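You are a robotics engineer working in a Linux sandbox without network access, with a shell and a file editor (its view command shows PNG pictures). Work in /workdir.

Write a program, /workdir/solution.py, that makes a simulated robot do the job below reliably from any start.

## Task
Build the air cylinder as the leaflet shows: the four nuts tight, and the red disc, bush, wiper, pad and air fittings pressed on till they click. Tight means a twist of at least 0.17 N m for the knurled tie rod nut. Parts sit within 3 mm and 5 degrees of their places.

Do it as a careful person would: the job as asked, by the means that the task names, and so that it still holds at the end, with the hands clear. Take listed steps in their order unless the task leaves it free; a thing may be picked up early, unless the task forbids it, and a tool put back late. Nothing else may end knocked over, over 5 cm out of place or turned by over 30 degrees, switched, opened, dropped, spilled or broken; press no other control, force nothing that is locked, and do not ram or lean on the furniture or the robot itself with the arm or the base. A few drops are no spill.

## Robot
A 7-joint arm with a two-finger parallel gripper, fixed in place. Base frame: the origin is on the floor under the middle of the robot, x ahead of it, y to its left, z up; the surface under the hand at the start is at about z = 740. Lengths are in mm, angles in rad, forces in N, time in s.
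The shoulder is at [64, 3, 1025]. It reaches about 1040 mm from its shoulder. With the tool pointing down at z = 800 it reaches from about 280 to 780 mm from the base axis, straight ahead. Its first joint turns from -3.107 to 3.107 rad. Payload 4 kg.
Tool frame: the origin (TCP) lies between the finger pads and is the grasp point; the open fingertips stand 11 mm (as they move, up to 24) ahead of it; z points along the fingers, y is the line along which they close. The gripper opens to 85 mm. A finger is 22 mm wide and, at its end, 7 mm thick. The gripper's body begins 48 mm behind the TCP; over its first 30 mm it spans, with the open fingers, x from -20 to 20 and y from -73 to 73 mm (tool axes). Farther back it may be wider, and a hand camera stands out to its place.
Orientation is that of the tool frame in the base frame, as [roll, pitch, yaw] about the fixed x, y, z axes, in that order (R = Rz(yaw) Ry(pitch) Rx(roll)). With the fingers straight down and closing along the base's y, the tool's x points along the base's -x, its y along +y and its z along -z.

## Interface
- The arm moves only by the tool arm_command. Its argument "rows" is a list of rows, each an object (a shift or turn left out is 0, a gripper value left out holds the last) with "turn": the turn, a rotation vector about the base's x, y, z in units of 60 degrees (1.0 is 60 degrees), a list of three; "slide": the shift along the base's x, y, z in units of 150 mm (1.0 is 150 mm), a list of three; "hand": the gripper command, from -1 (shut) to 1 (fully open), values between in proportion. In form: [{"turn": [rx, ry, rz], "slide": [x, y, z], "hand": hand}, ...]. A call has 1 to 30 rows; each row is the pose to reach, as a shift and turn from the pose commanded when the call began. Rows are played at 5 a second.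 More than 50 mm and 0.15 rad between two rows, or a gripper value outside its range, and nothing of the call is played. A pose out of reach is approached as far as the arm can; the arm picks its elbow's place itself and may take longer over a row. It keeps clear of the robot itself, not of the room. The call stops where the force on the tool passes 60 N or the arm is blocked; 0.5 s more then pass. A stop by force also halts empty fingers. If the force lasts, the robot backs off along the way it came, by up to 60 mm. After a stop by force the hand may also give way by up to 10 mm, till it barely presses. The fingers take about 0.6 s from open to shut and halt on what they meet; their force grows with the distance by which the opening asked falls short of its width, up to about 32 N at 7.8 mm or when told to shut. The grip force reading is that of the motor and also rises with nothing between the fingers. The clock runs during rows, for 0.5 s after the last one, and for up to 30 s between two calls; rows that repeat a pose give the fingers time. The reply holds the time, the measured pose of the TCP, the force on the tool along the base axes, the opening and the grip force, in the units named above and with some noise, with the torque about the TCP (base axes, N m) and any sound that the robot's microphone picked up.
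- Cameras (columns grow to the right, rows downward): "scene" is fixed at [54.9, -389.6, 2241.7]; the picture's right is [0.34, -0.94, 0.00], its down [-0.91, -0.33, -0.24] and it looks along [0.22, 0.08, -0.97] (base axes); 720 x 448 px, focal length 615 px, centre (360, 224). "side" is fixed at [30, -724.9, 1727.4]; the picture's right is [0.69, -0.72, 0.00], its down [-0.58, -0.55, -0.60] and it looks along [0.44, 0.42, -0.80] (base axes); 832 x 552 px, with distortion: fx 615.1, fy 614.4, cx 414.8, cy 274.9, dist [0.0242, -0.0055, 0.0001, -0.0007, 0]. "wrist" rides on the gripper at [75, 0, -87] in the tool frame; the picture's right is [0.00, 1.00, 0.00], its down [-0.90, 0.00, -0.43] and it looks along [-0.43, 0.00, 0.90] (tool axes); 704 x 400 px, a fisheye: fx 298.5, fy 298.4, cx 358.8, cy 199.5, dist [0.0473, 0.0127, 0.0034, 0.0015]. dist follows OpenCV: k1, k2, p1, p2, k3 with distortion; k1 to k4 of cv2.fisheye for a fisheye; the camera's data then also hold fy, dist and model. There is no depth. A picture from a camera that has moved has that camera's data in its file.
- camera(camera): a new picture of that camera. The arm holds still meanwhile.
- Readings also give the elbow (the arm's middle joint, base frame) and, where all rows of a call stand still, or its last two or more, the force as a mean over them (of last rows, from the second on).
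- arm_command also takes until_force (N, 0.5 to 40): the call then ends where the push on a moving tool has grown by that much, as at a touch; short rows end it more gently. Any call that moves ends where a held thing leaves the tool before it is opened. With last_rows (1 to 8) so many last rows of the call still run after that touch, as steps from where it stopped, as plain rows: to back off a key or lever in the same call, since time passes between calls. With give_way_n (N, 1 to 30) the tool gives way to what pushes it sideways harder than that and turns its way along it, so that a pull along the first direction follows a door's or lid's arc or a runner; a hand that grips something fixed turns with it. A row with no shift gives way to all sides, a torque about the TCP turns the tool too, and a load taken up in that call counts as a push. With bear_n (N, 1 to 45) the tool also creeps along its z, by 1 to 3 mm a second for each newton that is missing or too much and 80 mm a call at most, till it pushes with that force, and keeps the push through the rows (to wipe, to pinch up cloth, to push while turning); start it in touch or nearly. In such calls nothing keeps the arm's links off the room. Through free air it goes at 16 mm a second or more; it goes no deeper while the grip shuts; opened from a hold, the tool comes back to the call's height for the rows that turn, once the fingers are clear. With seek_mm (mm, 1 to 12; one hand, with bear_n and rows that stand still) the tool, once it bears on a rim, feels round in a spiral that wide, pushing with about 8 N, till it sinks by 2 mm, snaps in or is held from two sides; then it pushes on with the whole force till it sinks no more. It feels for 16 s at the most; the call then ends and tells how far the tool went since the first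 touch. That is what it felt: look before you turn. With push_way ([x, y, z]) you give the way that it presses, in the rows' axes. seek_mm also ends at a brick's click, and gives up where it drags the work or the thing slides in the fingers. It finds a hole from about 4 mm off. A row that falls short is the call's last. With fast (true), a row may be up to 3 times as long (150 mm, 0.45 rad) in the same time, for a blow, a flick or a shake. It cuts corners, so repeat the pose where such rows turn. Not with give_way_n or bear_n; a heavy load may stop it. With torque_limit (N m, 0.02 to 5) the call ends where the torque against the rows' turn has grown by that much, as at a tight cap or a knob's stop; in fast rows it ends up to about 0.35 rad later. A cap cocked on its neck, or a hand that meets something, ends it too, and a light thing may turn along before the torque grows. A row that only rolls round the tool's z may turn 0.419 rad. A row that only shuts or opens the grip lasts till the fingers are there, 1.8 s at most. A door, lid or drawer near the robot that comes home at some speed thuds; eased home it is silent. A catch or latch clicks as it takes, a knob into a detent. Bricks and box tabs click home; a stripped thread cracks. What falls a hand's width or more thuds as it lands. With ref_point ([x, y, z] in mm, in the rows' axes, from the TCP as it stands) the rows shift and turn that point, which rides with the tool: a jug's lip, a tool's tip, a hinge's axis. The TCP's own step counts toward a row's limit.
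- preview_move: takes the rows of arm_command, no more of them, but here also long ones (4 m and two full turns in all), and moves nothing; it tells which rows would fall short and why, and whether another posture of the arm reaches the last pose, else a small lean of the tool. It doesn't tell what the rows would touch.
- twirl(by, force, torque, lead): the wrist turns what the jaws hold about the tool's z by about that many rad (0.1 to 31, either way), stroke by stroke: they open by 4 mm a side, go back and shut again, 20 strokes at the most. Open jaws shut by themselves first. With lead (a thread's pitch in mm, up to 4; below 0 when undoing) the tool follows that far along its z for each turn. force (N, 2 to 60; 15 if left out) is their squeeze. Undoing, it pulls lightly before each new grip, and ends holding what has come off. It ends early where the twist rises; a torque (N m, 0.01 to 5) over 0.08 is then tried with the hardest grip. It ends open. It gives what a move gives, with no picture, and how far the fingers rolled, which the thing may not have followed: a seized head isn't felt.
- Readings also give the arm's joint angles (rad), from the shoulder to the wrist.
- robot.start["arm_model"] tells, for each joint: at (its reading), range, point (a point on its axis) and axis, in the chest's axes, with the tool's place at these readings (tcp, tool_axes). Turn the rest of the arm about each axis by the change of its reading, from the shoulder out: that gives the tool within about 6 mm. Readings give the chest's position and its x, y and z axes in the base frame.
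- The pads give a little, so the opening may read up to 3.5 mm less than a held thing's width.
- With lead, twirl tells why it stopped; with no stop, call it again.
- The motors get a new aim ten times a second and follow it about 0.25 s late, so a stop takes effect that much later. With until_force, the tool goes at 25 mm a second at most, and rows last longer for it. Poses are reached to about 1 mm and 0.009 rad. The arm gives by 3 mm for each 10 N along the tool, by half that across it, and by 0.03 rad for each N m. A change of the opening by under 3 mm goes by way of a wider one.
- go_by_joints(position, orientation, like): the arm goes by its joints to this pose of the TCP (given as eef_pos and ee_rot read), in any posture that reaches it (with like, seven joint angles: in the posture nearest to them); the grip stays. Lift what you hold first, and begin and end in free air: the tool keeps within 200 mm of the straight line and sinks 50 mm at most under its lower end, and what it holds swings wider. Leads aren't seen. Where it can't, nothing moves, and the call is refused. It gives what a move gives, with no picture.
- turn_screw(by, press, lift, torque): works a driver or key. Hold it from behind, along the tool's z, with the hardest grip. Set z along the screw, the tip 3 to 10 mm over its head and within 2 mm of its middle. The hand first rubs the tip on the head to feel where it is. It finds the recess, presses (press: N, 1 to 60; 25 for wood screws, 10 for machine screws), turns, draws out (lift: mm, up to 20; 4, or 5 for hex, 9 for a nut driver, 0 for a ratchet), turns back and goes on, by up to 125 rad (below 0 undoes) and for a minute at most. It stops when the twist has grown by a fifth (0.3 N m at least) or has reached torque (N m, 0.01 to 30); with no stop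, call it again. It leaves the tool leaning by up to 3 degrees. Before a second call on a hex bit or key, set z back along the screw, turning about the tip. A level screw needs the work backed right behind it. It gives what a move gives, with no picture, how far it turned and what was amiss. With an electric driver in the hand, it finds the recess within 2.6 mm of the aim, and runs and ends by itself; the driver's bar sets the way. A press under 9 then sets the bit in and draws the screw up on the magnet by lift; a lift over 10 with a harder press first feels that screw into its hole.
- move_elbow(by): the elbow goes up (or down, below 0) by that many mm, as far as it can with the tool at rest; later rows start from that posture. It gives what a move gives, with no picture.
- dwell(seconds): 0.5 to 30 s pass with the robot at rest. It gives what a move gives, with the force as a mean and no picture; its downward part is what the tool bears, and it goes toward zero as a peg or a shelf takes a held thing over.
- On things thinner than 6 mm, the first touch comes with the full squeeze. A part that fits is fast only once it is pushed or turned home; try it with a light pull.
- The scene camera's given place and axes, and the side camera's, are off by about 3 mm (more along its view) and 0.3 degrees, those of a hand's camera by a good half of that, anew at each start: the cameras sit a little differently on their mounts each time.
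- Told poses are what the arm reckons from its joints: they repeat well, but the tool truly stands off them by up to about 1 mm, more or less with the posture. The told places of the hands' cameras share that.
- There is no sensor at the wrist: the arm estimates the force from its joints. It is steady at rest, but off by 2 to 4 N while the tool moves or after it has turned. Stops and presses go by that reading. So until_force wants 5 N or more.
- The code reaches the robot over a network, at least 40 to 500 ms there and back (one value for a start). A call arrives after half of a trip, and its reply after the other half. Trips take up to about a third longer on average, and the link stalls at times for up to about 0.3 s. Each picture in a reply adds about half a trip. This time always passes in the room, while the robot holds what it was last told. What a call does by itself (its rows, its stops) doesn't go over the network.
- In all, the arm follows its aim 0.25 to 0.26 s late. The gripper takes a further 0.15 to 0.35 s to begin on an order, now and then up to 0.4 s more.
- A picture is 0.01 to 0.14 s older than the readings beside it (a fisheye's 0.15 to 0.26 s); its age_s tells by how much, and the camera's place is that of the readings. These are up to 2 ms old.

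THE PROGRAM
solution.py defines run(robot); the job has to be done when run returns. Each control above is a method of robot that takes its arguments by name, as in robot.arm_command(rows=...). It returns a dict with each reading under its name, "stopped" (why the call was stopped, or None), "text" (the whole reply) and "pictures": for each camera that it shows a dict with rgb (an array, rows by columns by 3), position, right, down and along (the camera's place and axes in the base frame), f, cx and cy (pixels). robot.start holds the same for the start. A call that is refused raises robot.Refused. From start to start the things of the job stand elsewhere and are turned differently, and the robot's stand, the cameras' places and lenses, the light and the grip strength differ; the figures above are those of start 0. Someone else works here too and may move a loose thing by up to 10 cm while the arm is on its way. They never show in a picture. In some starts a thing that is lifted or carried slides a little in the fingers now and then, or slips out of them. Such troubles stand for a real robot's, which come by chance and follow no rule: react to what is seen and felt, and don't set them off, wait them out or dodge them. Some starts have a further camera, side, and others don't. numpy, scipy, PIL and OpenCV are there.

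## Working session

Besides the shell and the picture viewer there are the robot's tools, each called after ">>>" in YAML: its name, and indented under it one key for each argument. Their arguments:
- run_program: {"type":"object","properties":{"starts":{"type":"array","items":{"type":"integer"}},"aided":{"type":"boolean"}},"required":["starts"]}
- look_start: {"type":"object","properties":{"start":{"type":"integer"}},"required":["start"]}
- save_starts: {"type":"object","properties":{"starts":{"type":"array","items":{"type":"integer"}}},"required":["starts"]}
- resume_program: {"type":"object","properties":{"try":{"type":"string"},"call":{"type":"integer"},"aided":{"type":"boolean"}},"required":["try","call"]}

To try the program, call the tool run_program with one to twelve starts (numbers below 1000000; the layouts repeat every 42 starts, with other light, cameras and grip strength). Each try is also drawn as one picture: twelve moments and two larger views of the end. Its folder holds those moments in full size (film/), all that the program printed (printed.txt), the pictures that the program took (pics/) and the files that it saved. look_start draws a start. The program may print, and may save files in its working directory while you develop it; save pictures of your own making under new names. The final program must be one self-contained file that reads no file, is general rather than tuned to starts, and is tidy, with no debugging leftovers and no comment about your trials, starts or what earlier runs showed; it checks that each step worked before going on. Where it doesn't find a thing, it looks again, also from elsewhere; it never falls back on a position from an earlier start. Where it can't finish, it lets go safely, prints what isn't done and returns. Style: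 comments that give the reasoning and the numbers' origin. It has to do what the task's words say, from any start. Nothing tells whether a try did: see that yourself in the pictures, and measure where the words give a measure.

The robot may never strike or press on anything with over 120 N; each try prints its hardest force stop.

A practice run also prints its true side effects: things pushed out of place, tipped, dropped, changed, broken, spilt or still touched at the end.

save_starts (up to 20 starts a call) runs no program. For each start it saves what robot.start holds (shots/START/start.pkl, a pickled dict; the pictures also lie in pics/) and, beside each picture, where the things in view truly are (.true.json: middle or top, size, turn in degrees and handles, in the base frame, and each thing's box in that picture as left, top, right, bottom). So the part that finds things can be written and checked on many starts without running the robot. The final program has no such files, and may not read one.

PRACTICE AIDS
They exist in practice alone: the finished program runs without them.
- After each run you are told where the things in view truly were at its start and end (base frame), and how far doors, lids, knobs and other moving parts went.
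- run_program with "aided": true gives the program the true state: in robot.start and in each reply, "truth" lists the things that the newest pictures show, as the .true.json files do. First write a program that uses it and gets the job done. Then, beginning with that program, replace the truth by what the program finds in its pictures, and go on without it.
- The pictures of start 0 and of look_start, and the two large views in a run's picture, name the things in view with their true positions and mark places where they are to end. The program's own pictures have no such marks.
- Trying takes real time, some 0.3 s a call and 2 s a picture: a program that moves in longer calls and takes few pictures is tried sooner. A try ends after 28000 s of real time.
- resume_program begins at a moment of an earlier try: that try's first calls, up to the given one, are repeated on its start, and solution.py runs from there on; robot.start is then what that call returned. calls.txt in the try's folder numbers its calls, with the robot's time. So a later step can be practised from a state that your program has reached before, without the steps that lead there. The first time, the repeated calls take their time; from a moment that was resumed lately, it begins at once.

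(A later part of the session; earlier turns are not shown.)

```bash
cd /workdir/dev && cat src/45_shapes.py src/50_chart.py src/55_fixture.py
```

```text
# ---------------------------------------------------------------------------------------------
# The parts' shapes, and fitting them to pictures
# ---------------------------------------------------------------------------------------------

def circle(radius, z, centre=(0, 0)):
    """Points and tangents round a level circle."""
    angles = np.linspace(0, 2 * np.pi, int(16 + 1.3 * radius), endpoint=False)
    return level(angles) * radius + vec(*centre, z), level(angles + np.pi / 2)


def stretch(a, b):
    """Points and tangents along a straight edge, short of its corners."""
    count = int(norm(b - a) / 4) + 1
    return a + np.outer((np.arange(count) + 0.5) / count, b - a), np.tile(unit(b - a), (count, 1))


class Shape:
    """A turned part as it is to be fitted: bands (top, radius, colour of the faces, colour of
    the side) from its foot at z = 0 up. Polished sides mirror the room and have no colour.
    grip is the band that the fingers hold; tips is the height of their ends then."""

    round = True

    def __init__(self, name, bands, bore, grip, tips, count=1):
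        self.name, self.bore, self.tips, self.count = name, bore, tips, count
        self.bands = [(low, *band) for low, band in zip([0] + [b[0] for b in bands], bands)]
        self.height = bands[-1][0]
        self.radius = max(band[1] for band in bands)
        self.grip, self.width = self.bands[grip][:2], 2 * bands[grip][1]
        self.balance = np.average([(low + top) / 2 for low, top, *_ in self.bands], weights=[
            (top - low) * (r * r - bore * bore) for low, top, r, _, _ in self.bands])
        self.flat = self.height < 10
        self.cloud = np.concatenate([circle(radius, z)[0] for low, top, radius, _, _ in self.bands
                                     for z in np.linspace(low, top, int((top - low) / 8) + 2)])

    def hollow(self, radius):
        """The bore in the band with this radius. Rings are chamfered alike inside and outside."""
        return self.bore + (self.radius - radius) * self.flat

    def edges(self, eye):
        found = []
        for low, top, radius, _, _ in self.bands:
            found += [circle(r, z) for r in (radius, self.hollow(radius)) for z in (low, top) if r]
            if norm(eye[:2]) > 1.5 * radius:
                for side in (1, -1):
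                    p = radius * level(heading(eye) + side * np.arccos(radius / norm(eye[:2])))
                    found.append(stretch(p + UP * low, p + UP * top))
        return found

    def surfaces(self, eye, rays, shrink):
        """Per surface: the distance along each ray, whether the ray meets it, and its colour."""
        a, b = np.sum(rays[:, :2] ** 2, 1) + 1e-12, rays[:, :2] @ eye[:2]
        for low, top, radius, face, side in self.bands:
            bore = self.bore and self.hollow(radius) + shrink
            low, top, radius = low + shrink, top - shrink, radius - shrink
            for z in (low, top):
                t = (z - eye[2]) / (rays[:, 2] + 1e-12)
                r = norm(eye[:2] + rays[:, :2] * t[:, None])
                yield t, (r <= radius) & (r >= bore), face
            for r, sign, colour in ((radius, -1, side), (bore, 1, side if self.flat else "")):
                root = b * b - a * (eye[:2] @ eye[:2] - r * r)
                t = (sign * np.sqrt(np.maximum(root, 0)) - b) / a
                z = eye[2] + t * rays[:, 2]
                yield t, (root > 0) & (z > low) & (z < top), colour

    def cast(self, eye, points, shrink=0.0):
        """Distance and colour ("air" for none) of what is first met toward each point."""
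        depth, seen = np.full(len(points), np.inf), np.full(len(points), "air", "U6")
        for t, met, colour in self.surfaces(eye, unit(points - eye), shrink):
            nearer = met & (t > 0) & (t < depth)
            depth[nearer], seen[nearer] = t[nearer], colour
        return depth, seen

    def outline(self, eye):
        """The edges seen from eye: points, the way across each, the colours ahead and behind."""
        points, along = map(np.concatenate, zip(*self.edges(eye)))
        across = unit(np.cross(along, points - eye))
        keep = self.cast(eye, points, 0.1)[0] > norm(points - eye) - 0.05
        points, across = points[keep], across[keep]
        return (points, across, self.cast(eye, points + 1.2 * across)[1],
                self.cast(eye, points - 1.2 * across)[1])

    def when_lying(self, colours):
        """A polished part on its side mirrors the ceiling in its sides, the mat in its faces."""
        polished = any(not band[4] for band in self.bands)
        return np.where(colours == "", "light", np.where(polished & (colours == "light"), "", colours))

    def lowest(self, axis):
        """Height of the lowest point over the origin when the part's axis points this way."""
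        sine = np.hypot(axis[0], axis[1])
        return min(z * axis[2] - radius * sine for low, top, radius, _, _ in self.bands
                   for z in (low, top))

    def resting(self, spot, axis=UP):
        """The pose with this axis in which its middle is over spot and it rests at that height."""
        return standing(at_height(spot - axis * self.height / 2, spot[2] - self.lowest(axis)), axis)

    def attitudes(self):
        """Its axis in each way that it can rest: upright, on its side, on its head."""
        if self.flat or not self.round:
            return [UP]
        lying = min((vec(np.sin(a), 0, np.cos(a)) for a in np.radians(np.arange(65, 106))),
                    key=lambda axis: self.balance * axis[2] - self.lowest(axis))
        return [UP, lying] + [-UP] * (self.height < 40)

    def solids(self, pose):
        return [Solid(pose, [radius], low, top) for low, top, radius, _, _ in self.bands]


class Cord(Shape):
    """An O-ring: its outline runs at the cord's radius from its middle circle."""

    def outline(self, eye):
        half = self.height / 2
        middle, along = circle(self.radius - half, half)
        across = unit(np.cross(along, middle - eye))
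        across = np.r_[across, -across]
        return (np.r_[middle, middle] - half * across, across, np.full(len(across), "black"),
                np.full(len(across), "air"))


class Plate(Shape):
    """A level face with holes, given by its corners; bands may stand on it."""

    round = False

    def __init__(self, corners, holes, face, *arguments):
        super().__init__(*arguments)
        self.corners, self.holes, self.face = np.array(corners, float), holes, face
        self.cloud = np.concatenate([points for points, _ in self.edges(UP)] + [self.cloud])

    def edges(self, eye):
        corners = [at_height(c, self.face) for c in self.corners]
        return (super().edges(eye) + [circle(r, self.face, (x, y)) for x, y, r in self.holes]
                + [stretch(a, b) for a, b in zip(corners, corners[1:] + corners[:1])])

    def surfaces(self, eye, rays, shrink):
        yield from super().surfaces(eye, rays, shrink)
        t = (self.face - shrink - eye[2]) / (rays[:, 2] + 1e-12)
        x, y = (eye[:2] + rays[:, :2] * t[:, None]).T
        met = np.zeros(len(t), bool)
        for a, b in zip(self.corners, np.roll(self.corners, 1, 0)):
            met ^= ((a[1] > y) != (b[1] > y)) & (x < a[0])  # all edges run along x or y
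        for hole_x, hole_y, r in self.holes:
            met &= np.hypot(x - hole_x, y - hole_y) > r
        yield t, met, "light"

    def solids(self, pose):
        return super().solids(pose) + [Solid(pose, (40, 40), 6, self.face),
                                       Solid(pose * Pose([55, 0, 0]), (15, 13), 6, self.face)]


def ring(name, colour, outside, bore, height, chamfer=1):
    narrow = outside / 2 - chamfer
    bands = [(chamfer, narrow), (height - chamfer, outside / 2), (height, narrow)]
    return Shape(name, [(*band, colour, colour) for band in bands], bore / 2, 1, 0.8)


TIE_RODS = [(30, 30), (-30, -30), (30, -30), (-30, 30)]  # crosswise, the order of tightening
PORT = 58.0  # from the cylinder's axis to the port in either lug

SEAL = Cord("barrel seal", [(4, 29, "black", "black")], 25, 0, 0.2)
ROD = Shape("piston rod", [(15, 6, "", ""), (21, 24.5, "light", ""), (33, 13.8, "light", ""),
                           (122, 8, "", ""), (137, 4.8, "light", "")], 0, 3, 97)
BLUE = ring("piston seal", "blue", 49, 28.2, 8)
BROWN = ring("sensor ring", "brown", 46, 28.8, 6, 0.7)
RED = ring("retaining disc", "red", 49, 16.4, 8, 1.5)
YELLOW = ring("cushion ring", "yellow", 34, 16.6, 6, 0.8)
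BARREL = Shape("cylinder barrel", [(64, 28, "light", "")], 25, 0, 54)
HEAD = Plate([(-40, -40), (40, -40), (40, -13), (70, -13), (70, 13), (40, 13), (40, 40), (-40, 40)],
             [(x, y, 4.7) for x, y in TIE_RODS] + [(PORT, 0, 5.2), (0, 0, 11)], 24,
             "cylinder head", [(24, 16.7, "", ""), (36, 16.7, "light", "light")], 12, 1, 25.5)
NUT = Shape("tie rod nut", [(9, 8.2, "black", "black"), (22.6, 12, "black", "black")], 0, 1, 14.5, 4)
BUSH = Shape("rod bush", [(16, 10.8, "yellow", "yellow"), (24, 14, "yellow", "yellow")], 8.3, 1, 17)
WIPER = ring("rod wiper ring", "green", 27.4, 16.8, 8, 1.8)
PAD = Shape("pressure pad", [(18, 13.5, "black", "black"), (24, 20, "light", "light")], 0, 1, 12)
FITTING = Shape("air fitting", [(9, 4.5, "yellow", "yellow"), (16, 7.8, "", ""), (25, 7, "", ""),
                                (29, 6.5, "bluish", "bluish")], 0, 2, 17, 2)
FITTING.balance = 15  # its upper end is light, so it lies level on its hexagon


def seen_outline(shape, pose, view):
    """A part's outline in a view, and how far inside each edge its colour begins. Lying, its
    polished sides mirror the ceiling only where they face upward."""
    points, across, *sides = shape.outline(pose.into(view.pos))
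    inset = np.zeros(len(points))
    if abs(pose.axis[2]) < 0.5:
        flank = (abs(across[:, 2]) < 0.02) & ((sides[0] == "") != (sides[1] == ""))
        inset = 0.3 * norm(points[:, :2]) * flank
        sides = [shape.when_lying(side) for side in sides]
    return points, across, inset, *sides


def likeness(shape, pose, views, shifts=np.zeros((1, 3)), cluttered=False):
    """For each shift of the pose, how well (up to 1) the part's colours end at its outline.
    Before a cluttered ground, which may have the same colour, a step in brightness will do."""
    total, seen, count = np.zeros(len(shifts)), np.zeros(len(shifts)), 0
    for view in views:
        points, across, inset, ahead, behind = seen_outline(shape, pose, view)
        step = max(1.0, 1.4 * norm(view.pos - pose.pos) / view.focal[0])  # past the blur
        for colour in (set(ahead) | set(behind)) & set(COLOURS):
            side = (ahead == colour).astype(float) - (behind == colour)
            own = side != 0
            if own.any():
                inside, outside = (
                    view.project(pose.out((points + across * (side * by)[:, None])[own])
                                 + shifts[:, None]) for by in (step + inset, -step))
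                clear = view.sees(inside) * view.sees(outside)
                ends = 1 - view.shows(colour, outside)
                if cluttered:
                    contrast = norm(sample(view.rgb, inside) - sample(view.rgb, outside))
                    ends = np.maximum(ends, 0.8 * ramp(contrast, 20, 70))
                total += np.sum(clear * view.shows(colour, inside) * ends, 1)
                seen += clear.sum(1)
                count += own.sum()
    return total / np.maximum(seen, 0.4 * count + 1e-9)


def best_guess(shape, guesses, shifts, views, cluttered=False):
    scores = np.array([likeness(shape, guess, views, shifts, cluttered) for guess in guesses])
    guess, shift = np.unravel_index(scores.argmax(), scores.shape)
    return guesses[guess].shifted(shifts[shift])


def trace_edges(shape, pose, view, reach):
    """Seeks each edge of the outline within reach pixels. Gives the part's points, where they
    are seen, the direction across the edge (out of the part), and how clear the edge is."""
    points, across, _, ahead, behind = seen_outline(shape, pose, view)
    swap = ~np.isin(behind, list(COLOURS))
    across = np.where(swap[:, None], -across, across)
    inner, outer = np.where(swap, ahead, behind), np.where(swap, behind, ahead)
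    uv = view.project(pose.out(points))
    normal = unit(view.project(pose.out(points + 0.1 * across)) - uv)
    steps = np.arange(-reach - 1, reach + 1.01, 0.25)
    line = uv[:, None] + steps[:, None] * normal[:, None]
    slope = norm(ndimage.gaussian_filter1d(sample(view.rgb, line), 2.5, 1, order=1, mode="nearest"))
    liking = np.tile(np.exp(-(steps / reach) ** 2), (len(uv), 1))
    for colour in set(inner) & set(COLOURS):
        own = (inner == colour) & (outer != colour)
        shift = 1.5 * normal[own, None]
        liking[own] *= 0.15 + ramp(view.shows(colour, line[own] - shift)
                                   - view.shows(colour, line[own] + shift), 0, 0.7)
    peaks = (slope[:, 4:-4] >= slope[:, 3:-5]) & (slope[:, 4:-4] > slope[:, 5:-3])
    merit = (slope * liking)[:, 4:-4] * peaks
    best, rows = merit.argmax(1) + 4, np.arange(len(uv))
    before, peak, after = (slope[rows, best + k] for k in (-1, 0, 1))
    offset = steps[best] + 0.125 * (after - before) / np.maximum(2 * peak - before - after, 1e-6)
    weight = ramp(merit.max(1), 0.3, 2.0) * view.sees(line[:, 0]) * view.sees(line[:, -1])
    weight *= np.where(np.isin(inner, list(COLOURS)) & (inner != outer), 1.0, 0.25)
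    keep = weight > 0.05
    return points[keep], (uv + offset[:, None] * normal)[keep], normal[keep], weight[keep]


def refine(shape, pose, views, spread=(20, 20, 20), tilt=1.0, reaches=(4, 2.5, 1.5),
           axes=np.eye(3)):
    """Fits a pose to the edges in the views. spread (mm, along the axes) and tilt (rad) tell how
    far it may be off. Chamfers and blur make outlines a little thinner; that is fitted along."""
    middle = pose.out(UP * shape.height / 2)
    known = vec(*spread, *np.broadcast_to(tilt, 2), 1e-3 if shape.round else 1.0, 0.5)

    def moved(x):
        return pose.turned(pose.axes @ x[3:6], middle).shifted(axes @ x[:3])

    def misses(x):
        at, found = moved(x), []
        for view, (points, uv, normal, weight) in zip(views, traces):
            miss = np.sum((view.project(at.out(points)) - uv) * normal, 1) + x[6]
            found.append(weight * miss / np.sqrt(0.25 + miss * miss))  # stray edges count little
        return np.concatenate(found + [x / known])

    x = np.zeros(7)
    for reach in reaches:
        traces = [trace_edges(shape, moved(x), view, reach) for view in views]
        x = least_squares(misses, x, x_scale=np.minimum(known, [1, 1, 1, .05, .05, .05, 1]),
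                          max_nfev=15).x
    return moved(x)


# ---------------------------------------------------------------------------------------------
# Charts of the bench, and finding things in them
# ---------------------------------------------------------------------------------------------

class Chart:
    """The views laid together into plans of the bench, one per colour and height."""

    RES = 2.0  # mm per cell; the finest thing to be found, the barrel's rim, is 3 mm wide

    def __init__(self, views, frame, half):
        self.views, self.frame = views, frame
        spans = [np.arange(-h, h + 1, self.RES) for h in half]
        self.points = frame.out(np.stack(np.meshgrid(*spans, [0.0], indexing="ij"), -1)[:, :, 0])
        self._plans = {}

    def plan(self, colour, z):
        """Each cell takes its colour from the views that show it most steeply."""
        if z not in self._plans:
            sums = np.zeros((len(COLOURS) + 1,) + self.points.shape[:2], np.float32)
            points = self.points + UP * z
            for view in self.views:
                steep = unit(view.pos - points)[..., 2]
                cells = np.nonzero(steep > 0.5)
                uv = view.project(points[cells])
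                clear = sample(cv2.erode(view.clear, np.ones((13, 13))), uv) > 0
                (rows, columns), uv = np.array(cells)[:, clear], uv[clear]
                shares = np.array([view.shows(name, uv) for name in COLOURS] + [view.sees(uv)])
                sums[:, rows, columns] += shares * (2 * steep[rows, columns]) ** 14
            self._plans[z] = dict(zip(COLOURS, sums[:-1] / (sums[-1] + 0.01)))
        return self._plans[z][colour]

    def match(self, pattern, size, z, yaw):
        """Per cell, how well (up to 1) a pattern fits there. pattern maps points within size of
        its origin to a list of (colour, where it is, where it is not)."""
        span = np.arange(-int(size / self.RES), int(size / self.RES) + 1) * self.RES
        points = np.stack(np.meshgrid(span, span, [0.0], indexing="ij"), -1).reshape(-1, 3)
        layers = pattern(points @ rot(UP * yaw))
        return sum(cv2.filter2D(self.plan(colour, z), -1,
                                (on / on.sum() - off / off.sum()).reshape(len(span), -1),
                                borderType=cv2.BORDER_CONSTANT)
                   for colour, on, off in layers) / len(layers)

    def best(self, pattern, size, z, yaws, where=True):
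        """The score and the pose of the best fit of a pattern."""
        found = []
        for yaw in yaws:
            score = self.match(pattern, size, z, yaw) * where
            cell = np.unravel_index(score.argmax(), score.shape)
            found.append((score[cell], self.pose(cell, yaw)))
        return max(found, key=lambda fit: fit[0])

    def pose(self, cell, yaw):
        return Pose(self.points[cell].copy(), self.frame.axes @ rot(UP * yaw))


def within(points, half_x, half_y, centre=(0, 0)):
    return (abs(points[..., 0] - centre[0]) < half_x) & (abs(points[..., 1] - centre[1]) < half_y)


def fixture_pattern(p):
    base = within(p, 40, 40) | within(p, 13, 15, (0, 55))
    plate = within(p, 64, 84)
    return [("black", plate & ~base, within(p, 80, 100) & ~plate), ("light", base, plate & ~base)]


def rail_pattern(p):
    frame = within(p, 12, 123) & ~within(p, 7, 111)
    return [("light", frame, within(p, 19, 135) & ~frame)]


def block_pattern(p):
    return [("light", within(p, 30, 112), within(p, 38, 124) & ~within(p, 30, 112))]


def leaflet_pattern(p):
    """Its lower edge, along y, with the bench's mat before it and past its ends."""
    sheet = within(p, 6, 212, (6, 0))
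    return [("mat", within(p, 12, 240) & ~sheet, sheet)]


def part_pattern(shape, pose):
    """How a part at this pose looks from far above."""
    def pattern(p):
        seen = shape.cast(pose.into(UP * 1e4), pose.into(p))[1]
        seen = seen.reshape(int(len(p) ** 0.5), -1)
        if abs(pose.axis[2]) < 0.5:
            seen = shape.when_lying(seen)
        return [(colour, seen == colour, (seen != colour) & (seen != "")
                 & ndimage.binary_dilation(seen == colour, iterations=3))
                for colour in COLOURS if np.sum(seen == colour) > 8]
    return pattern


def sightings(chart, shape, axis, where):
    """Rough poses at which the chart shows something like the part resting with this axis."""
    pose = shape.resting(np.zeros(3), axis)
    low, top, radius, _, _ = max(shape.bands[::-1], key=lambda band: band[2] * bool(band[3]))
    lying = abs(axis[2]) < 0.5
    z = 24 if shape is HEAD else (pose.out(UP * shape.height / 2)[2] if lying else
                                  max(pose.out(UP * low)[2], pose.out(UP * top)[2]))
    z = min((8, 16, 24, 64), key=lambda h: abs(h - z - 0.1))  # few heights, so plans are shared
    count = 1 if shape.round and not lying else 48 if shape in (HEAD, ROD) else 16
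    yaws = np.arange(count) * 2 * np.pi / count
    size = 80 if shape is HEAD else np.hypot(shape.radius, lying * shape.height / 2) + 8
    score, best_yaw = np.zeros((2,) + where.shape)
    for yaw in yaws:
        match = chart.match(part_pattern(shape, pose), size, z, yaw) * where
        score, best_yaw = np.maximum(match, score), np.where(match > score, yaw, best_yaw)
    peaks = np.argwhere((score == ndimage.maximum_filter(score, 9)) & (score > 0.2))
    peaks = sorted(map(tuple, peaks), key=lambda cell: -score[cell])
    return [(score[cell], chart.pose(cell, best_yaw[cell]) * pose) for cell in peaks]


# ---------------------------------------------------------------------------------------------
# The fixture, and the hand camera's true place
# ---------------------------------------------------------------------------------------------

# The fixture's frame has its origin on the bench under the cylinder's axis and y toward the base's
# port. Its measures, like those of the parts, were triangulated from close pictures.
SCREWS = vec(*[(x, y, 12.6) for x in (56, -56) for y in (76, -76)])


def find_screw(view, near, reach):
    """Pixel of the bright ring of a screw head (8 mm, with a 3.4 mm socket), or None."""
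    res = 0.25
    span = np.arange(-reach - 7, reach + 7.01, res)
    grid = near + np.stack([*np.meshgrid(span, span), np.zeros((len(span),) * 2)], -1)
    r = np.hypot(*np.mgrid[-28:29, -28:29]) * res
    ring = cv2.GaussianBlur(((r > 1.7) & (r < 4)).astype(np.float32), (0, 0), 3)
    match = cv2.matchTemplate(sample(view.rgb, view.project(grid)).mean(2), ring,
                              cv2.TM_CCOEFF_NORMED)
    _, best, _, (col, row) = cv2.minMaxLoc(match)
    labels, _ = ndimage.label(match > best - 0.05)
    row, col = ndimage.center_of_mass((match - best + 0.05) * (labels == labels[row, col]))
    uv = view.project(near + vec(col * res - reach, row * res - reach, 0))
    return uv if best > 0.82 and view.sees(uv) > 0.5 else None


def calibrate(views, fixture, mount, height_known):
    """Fits the fixture's pose and the camera's mount to the plate's screws in several views."""
    x = np.r_[fixture.pos, rotvec_of(fixture.axes), mount[:6]]
    start = np.r_[fixture.pos, 0, 0, x[5], np.zeros(6)]
    # Spreads of what is known beforehand; the mount's are those of the robot's description.
    spread = vec(20, 20, 0.02 if height_known else 2, 0.002, 0.002, 1, 3, 3, 3, *[0.004] * 3)
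    for reach in (10, 3):
        found = []
        for view in views:
            view.remount(np.r_[x[6:], mount[6:]])
            for screw in SCREWS:
                uv = find_screw(view, Pose(x[:3], rot(x[3:6])).out(screw), reach)
                if uv is not None:
                    found.append((view, screw, uv))

        def misses(x):
            for view in views:
                view.remount(np.r_[x[6:], mount[6:]])
            pose = Pose(x[:3], rot(x[3:6]))
            pixels = [(view.project(pose.out(screw)) - uv) / 0.25 for view, screw, uv in found]
            return np.concatenate(pixels + [(x - start) / spread])

        fit = least_squares(misses, x, loss="soft_l1", x_scale=np.minimum(spread, 1))
        x = fit.x
    good = int((norm(fit.fun[:-12].reshape(-1, 2)) < 3).sum())
    log('calib', x[:3], x[3:6]*1000, x[6:9], x[9:]*1000, good, len(found), fit.fun[:-12].std()/4)  # DEV
    return Pose(x[:3], rot(x[3:6])), np.r_[x[6:], mount[6:]], good
```

```bash
cd /workdir/dev && cat src/60_bench.py
```

```text
# ---------------------------------------------------------------------------------------------
# What is where on the bench
# ---------------------------------------------------------------------------------------------

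# Large parts first: what lies inside one of them (a dark bore, say) is not a nut.
PARTS = [HEAD, BARREL, PAD, ROD, RED, BLUE, BROWN, BUSH, YELLOW, WIPER, SEAL, NUT, FITTING]


class Item:
    """A loose part: its pose, how well that fits, and the views that showed it."""

    def __init__(self, shape, pose, views):
        self.shape, self.pose, self.views = shape, pose, views
        self.score = likeness(shape, pose, views)[0]
        self.middle = pose.out(UP * shape.height / 2)
        self.solids = shape.solids(pose)
        self.lying = abs(pose.axis[2]) < 0.5

    def grips(self, lean):
        """Tool poses that hold the part across its axis, leant so far about the closing line."""
        shape, axis, (low, top) = self.shape, self.pose.axis, self.shape.grip
        across = unit(np.cross(UP, axis)) if abs(axis[2]) < 0.999 else self.pose.axes[:, 0]
        # Each hold: a height on the axis, how far the tips sink past it, and the closing line.
        if self.lying:
            down = np.cross(across, axis)
            holds = [(height, min(shape.width / 2 - 1.2, 14), across * side) for side in (1, -1)
                     for height in {(shape.tips + top) / 2,
                                    *np.clip(shape.balance + vec(0, 8, 16), low + 3, top - 3)}]
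        else:
            down = -axis * np.sign(axis[2])
            hold = (top, top - shape.tips) if axis[2] > 0 else (low, top - low - 1)
            holds = [(*hold, rot(axis * k * np.pi / 12) @ across) for k in range(24)]
        # A leaning fingertip has one corner deepest. It goes so far past the part's middle that
        # the pad is centred on the part at 0.3 of the way up from there.
        corner, turn = vec(-11 * np.sign(lean), 0, tip_ahead(shape.width)), rot([0, lean, 0])
        for height, sink, closing in holds:
            past = lean and np.clip(0.3 * sink / np.tan(2 * lean), -10, 10)
            axes = np.column_stack([np.cross(closing, down), closing, down])
            yield (Pose(self.pose.out(UP * height), axes)
                   * Pose(vec(-past, 0, sink) - turn @ corner, turn))


def best_views(views, shape, pose, count=3):
    """The nearest views that show most of a part."""
    points = pose.out(shape.cloud)
    showing = [view for view in views if view.sees(view.project(points)).mean() > 0.9]
    return sorted(showing, key=lambda view: norm(view.pos - pose.pos))[:count]


class Bench:
    """The fixed things, as solids, and the loose parts."""

    def __init__(self, fixture, views):
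        self.fixture, self.z = fixture, fixture.pos[2]
        self.items, self.built, self.refuted = [], {}, []
        self.first_items, self.first_views = [], []
        chart = self.chart(views)
        cells = fixture.into(chart.points)
        # Rails and block are screwed on square to the fixture; the leaflet's stand is not.
        rail = chart.best(rail_pattern, 140, 8, [0])[1]
        other = chart.best(rail_pattern, 140, 8, [0], abs(rail.into(chart.points)[..., 0]) > 40)[1]
        block = chart.best(block_pattern, 135, 24, [0], within(cells, 150, 500))[1]
        self.leaflet = chart.best(leaflet_pattern, 245, 4, np.arange(-0.45, 0.46, 0.025),
                                  within(cells, 130, 300, (220, 0)))[1]
        self.low = [Solid(rail, (12, 124), 0, 8), Solid(other, (12, 124), 0, 8),
                    Solid(block, (30, 113), 0, 22), Solid(fixture, (64, 84), 0, 10),
                    Solid(fixture, (60, 13), 0, 22), Solid(fixture, (40, 40), 0, 32),
                    Solid(fixture * Pose([0, 55, 0]), (13, 15), 0, 32)]
        # The sheet leans back by half a radian and stands 260 mm high.
        self.tall = [Solid(self.leaflet * Pose([0, 0, 0], rot([0, 0.46, 0])) * Pose([27, 0, 0]),
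                           (30, 222), 0, 310)]
        self.tall += [Solid(fixture * Pose([x, y, 0]), [4], 0, 131) for x, y in TIE_RODS]
        self.mat = self._mat_outline(chart)

    def _mat_outline(self, chart):
        labels, _ = ndimage.label(ndimage.binary_opening(chart.plan("mat", 4) > 0.7, iterations=4))
        mat = labels == np.bincount(labels[labels > 0]).argmax()
        corners = self.fixture.into(chart.points[mat])
        return np.percentile(corners, 0.05, 0), np.percentile(corners, 99.95, 0)

    def chart(self, views, centre=None, half=(360, 720)):
        centre = self.fixture.out([60, 0, 0]) if centre is None else centre
        return Chart(views, Pose(centre, rot(UP * heading(self.fixture.axes[:, 0]))), half)

    def open_mat(self, points, margin=0.0):
        """Whether points are over the mat and not behind the leaflet, whose drawings mislead."""
        p, q = self.fixture.into(points)[..., :2], self.leaflet.into(points)
        return (np.all((p > self.mat[0][:2] + margin) & (p < self.mat[1][:2] - margin), -1)
                & ~((q[..., 0] > -margin) & (abs(q[..., 1]) < 215 + margin)))

    def supports(self):
        return self.low + [solid for item in self.built.values() for solid in item.solids]

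    def floor(self, point):
        """The spot under a point, or just over it, at which a thing would rest."""
        tops = [solid.pose.pos[2] + solid.half[-1] for solid in self.supports()
                if solid.gap(at_height(point, solid.pose.pos[2])) < 0]
        return at_height(point, max([self.z] + [top for top in tops if top < point[2] + 20]))

    def solids(self):
        parts = self.items + list(self.built.values())
        return self.low + self.tall + [solid for item in parts for solid in item.solids]

    def obstacles(self, but=None, under=200):
        """What the hand keeps off. Loose parts tip over, so they get a margin. So much room under
        the cylinder's overhangs counts as solid, so that the way straight up is always free."""
        return (self.low + self.tall
                + [s.grown(3, 0) for item in self.items if item is not but for s in item.solids]
                + [s.grown(0, under) for item in self.built.values() for s in item.solids])

    def screen(self, views, z):
        """Rules out the pixels in which the cylinder hides things at this height."""
        for item in self.built.values():
            points = item.pose.out(item.shape.cloud)
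            for view in views if points[:, 2].max() > z + 5 else []:
                view.hide(points[points[:, 2] > z])

    def fit(self, shape, pose, views):
        """The item at about this pose."""
        middle = pose.out(UP * shape.height / 2)
        guesses = [pose, Pose(at_height(pose.pos, self.floor(middle)[2] - shape.lowest(pose.axis)),
                              pose.axes)]
        if shape is HEAD or abs(pose.axis[2]) < 0.5:
            guesses += [guesses[1].turned(UP * (a + b), middle)
                        for a in np.arange(-2, 3) * (0.03 if shape in (HEAD, ROD) else 0.1)
                        for b in np.arange(4 if shape is HEAD else 1) * np.pi / 2]
        elif shape is SEAL:  # it may hang over a rail in any direction
            guesses += [shape.resting(at_height(middle, self.z), rot(level(a) * 0.16) @ UP)
                        for a in np.arange(12) * np.pi / 6]
        shifts = vec(*[(x, y, 0) for x in range(-4, 5) for y in range(-4, 5)]) * 1.2
        pose = refine(shape, best_guess(shape, guesses, shifts, views), views, (5, 5, 2), 0.1)
        if not shape.flat:
            return Item(shape, self.at_rest(shape, pose, views), views)
        # A ring's tilt shows badly in pictures, so the ways in which it can rest are favoured.
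        fits = [(0.15, Item(shape, pose, views))]
        for kind in range(3):
            rest = self.ring_rests(shape, pose)[kind][0]
            rest = refine(shape, best_guess(shape, [rest], shifts, views), views, (5, 5, .05), 5e-4)
            rest, error = self.ring_rests(shape, rest)[kind]
            if error < 4:
                fits.append((0.04 * max(0, error + 1), Item(shape, rest, views)))
        return max(fits, key=lambda fit: fit[1].score - fit[0])[1]

    def ring_rests(self, shape, pose):
        """A ring at this spot lying on the mat, lying on the nearest support, and leaning on its
        edge; each with the mm by which the spot is wrong for that."""
        middle = pose.out(UP * shape.height / 2)
        spot = at_height(middle, self.z)
        solid = min(self.low, key=lambda solid: solid.gap(spot + UP * 4))
        p = solid.pose.into(spot)[:2]
        beyond = abs(p) - solid.half[:2]
        gap = norm(np.maximum(beyond, 0)) + min(0, beyond.max())
        away = solid.pose.axes[:, :2] @ unit(np.sign(p) * np.maximum(beyond - min(0, gap - 1), 0))
        tilts = np.linspace(0.05, 1.2, 116)
        run = shape.radius * np.cos(tilts) + gap - shape.height / 2 * np.sin(tilts)
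        tilt = tilts[np.argmin(abs(run * np.tan(tilts) - 2 * solid.half[2]))]
        return [(shape.resting(spot), shape.radius - 1 - gap),
                (shape.resting(at_height(spot, self.floor(middle - away * max(0, gap + 2))[2])), gap),
                (shape.resting(spot, UP * np.cos(tilt) + away * np.sin(tilt)),
                 max(-gap, gap + 2 - shape.radius))]

    def fit_tumbled(self, shape, pose, views):
        """As fit, for a part that has fallen and may lean on something at any slant."""
        spot = self.floor(pose.out(UP * shape.height / 2))
        shifts = vec(*[(x, y, z) for x in range(-10, 11, 2) for y in range(-10, 11, 2)
                       for z in (-8, -4, 0, 4, 8)])
        rough = [best_guess(shape, [shape.resting(spot, rot(level(a) * tilt) @ UP)
                                    for a in np.arange(12) * np.pi / 6], shifts, views)
                 for tilt in (np.arange(0.3, 1.6, 0.3) if shape.flat else np.arange(0.4, 3, 0.4))]
        items = [Item(shape, pose, views)]
        for guess in rough:
            item = Item(shape, refine(shape, guess, views, (5, 5, 5), 0.2), views)
            points = item.pose.out(shape.cloud)
            if gap_to(self.solids(), points[points[:, 2] > item.middle[2] - 4]).min() < 4:
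                items.append(item)
        return max(items, key=lambda item: item.score)

    def nearest_rest(self, shape, pose):
        """The pose into which a part settles from this one on a level floor."""
        axis = max((rot(UP * heading(pose.axis)) @ axis for axis in shape.attitudes()),
                   key=lambda axis: axis @ pose.axis)
        rest = shape.resting(self.floor(pose.out(UP * shape.height / 2)), axis)
        rest.axes = (rot(swing(pose.axis, axis)) @ pose.axes if abs(axis[2]) > 0.5 else
                     rot(UP * heading(axis)) @ rot([0, np.arccos(axis[2]), 0]))
        return rest

    def at_rest(self, shape, pose, views):
        """A part that rests about as it would on a level floor does so exactly, unless there is
        something to lean on. That sharpens the fit."""
        rest, middle = self.nearest_rest(shape, pose), UP * shape.height / 2
        may_lean = gap_to(self.low, rest.out(shape.cloud) * [1, 1, 0] + UP * self.z).min() < 3
        if may_lean and (angle_between(rest.axis, pose.axis) > 0.2
                         or abs(rest.out(middle) - pose.out(middle))[2] > 4):
            return pose
        return refine(shape, rest, views, (5, 5, 0.05), (0.1 if abs(rest.axis[2]) < 0.5 else 5e-4, 5e-4))

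    def known(self, shape):
        return [item for item in self.items if item.shape is shape]

    def missing(self, shape):
        return shape.count - sum(i.shape is shape for i in self.items + list(self.built.values()))

    def take_stock(self, views):
        self.items, chart = [], self.chart(views)
        for shape in PARTS:
            if self.missing(shape):
                self.find(chart, shape)
        if not self.first_views:
            self.first_items, self.first_views = list(self.items), views

    def recheck(self, item, views):
        """Fits an item anew to close views. If the newest doesn't bear it out, the part is sought
        in that view alone, since it may have been moved; None if it isn't there either. Which
        way a small part lies is hard to tell from afar, so that is sought anew as well."""
        fresh = self.fit(item.shape, item.pose, views)
        newest = likeness(item.shape, fresh.pose, views[-1:], cluttered=len(views) > 1)[0]
        doubt = newest < (0.3 if fresh.lying else 0.5)
        log('  recheck', item.shape.name, len(views), fresh.middle, 'moved', fresh.middle - item.middle, 'tilt %.1f' % np.degrees(angle_between(fresh.pose.axis, UP)), 's %.2f' % fresh.score, doubt)  # DEV
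        self.items.remove(item)
        if doubt or fresh.lying and item.shape is not ROD and len(views) == 1:
            found = self.find(self.chart(views[-1:], self.floor(item.middle), (110, 110)),
                              item.shape, 1)
            if found:
                return found[0]
        self.items.append(item if doubt else fresh)
        return None if doubt else fresh

    def find(self, chart, shape, count=None, least=0.55):
        """Adds the missing parts of this shape from the chart. Upright ones are by far the most
        usual, so other attitudes are only tried where those don't convince, and count less."""
        count, found = count or self.missing(shape), []
        where = self.open_mat(chart.points)
        taken = [solid for solid in self.solids() if solid not in self.low]
        passes = [(axis, self.fit, 0.15 * (axis[2] < -0.5)) for axis in shape.attitudes()]
        passes += [(UP, self.fit_tumbled, 0.1)] * (shape.round and shape.height < 40)
        for axis, fit, handicap in passes:
            tried = 0
            for score, pose in sightings(chart, shape, axis, where):
                if tried > count + 2 or sum(merit > 1.05 for merit, _ in found) >= count:
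                    break
                spot = self.floor(pose.out(UP * shape.height / 2))
                pose = pose.shifted(UP * (spot - chart.frame.pos))
                views = best_views(chart.views, shape, pose)
                if views and is_free(shape, pose, taken):
                    tried += 1
                    if fit == self.fit or gap_to(self.supports(), spot) < shape.radius + 10:
                        item = fit(shape, pose, views)
                        found.append((item.score + 0.5 * score - handicap - self.doubt(item), item))
            if sum(merit > 1.05 for merit, _ in found) >= count:
                break
        added = []
        log('   find', shape.name, ' '.join('%.2f/%.2f@%d,%d,%d,%d' % (m, i.score, *i.middle - UP * self.z, np.degrees(np.arccos(min(1,i.pose.axis[2])))) for m, i in sorted(found, key=lambda f: -f[0])[:count + 2]))  # DEV
        for merit, item in sorted(found, key=lambda fit: -fit[0]):
            if merit > least and len(added) < count and is_free(shape, item.pose, self.solids()):
                added.append(item)
                self.items.append(item)
        return added

    def doubt(self, item):
        """What speaks against a sighting: it has proved wrong before, or it is a black part where
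        the block and the base have their dark holes, or the place looked so without the part."""
        def count_near(items, reach):
            return sum(i.shape is item.shape and norm(i.middle - item.middle) < reach for i in items)
        on_top = 15 < self.floor(item.middle)[2] - self.z < 40
        doubt = 0.2 * count_near(self.refuted, 15) + 0.5 * (on_top and item.shape is NUT)
        elsewhere = count_near(self.first_items, np.inf) - count_near(self.first_items, 40)
        if elsewhere == item.shape.count:
            views = best_views(self.first_views, item.shape, item.pose)
            doubt += likeness(item.shape, item.pose, views)[0]
        return doubt


def is_free(shape, pose, solids):
    """Whether a part at this pose keeps out of the solids, but for the error of a rough fit."""
    core = np.outer(np.arange(7, max(8, shape.height), 4), UP)
    return gap_to(solids, pose.out(core)).min() > 0 and np.mean(
        gap_to(solids, pose.out(shape.cloud)) < -1) < 0.3
```

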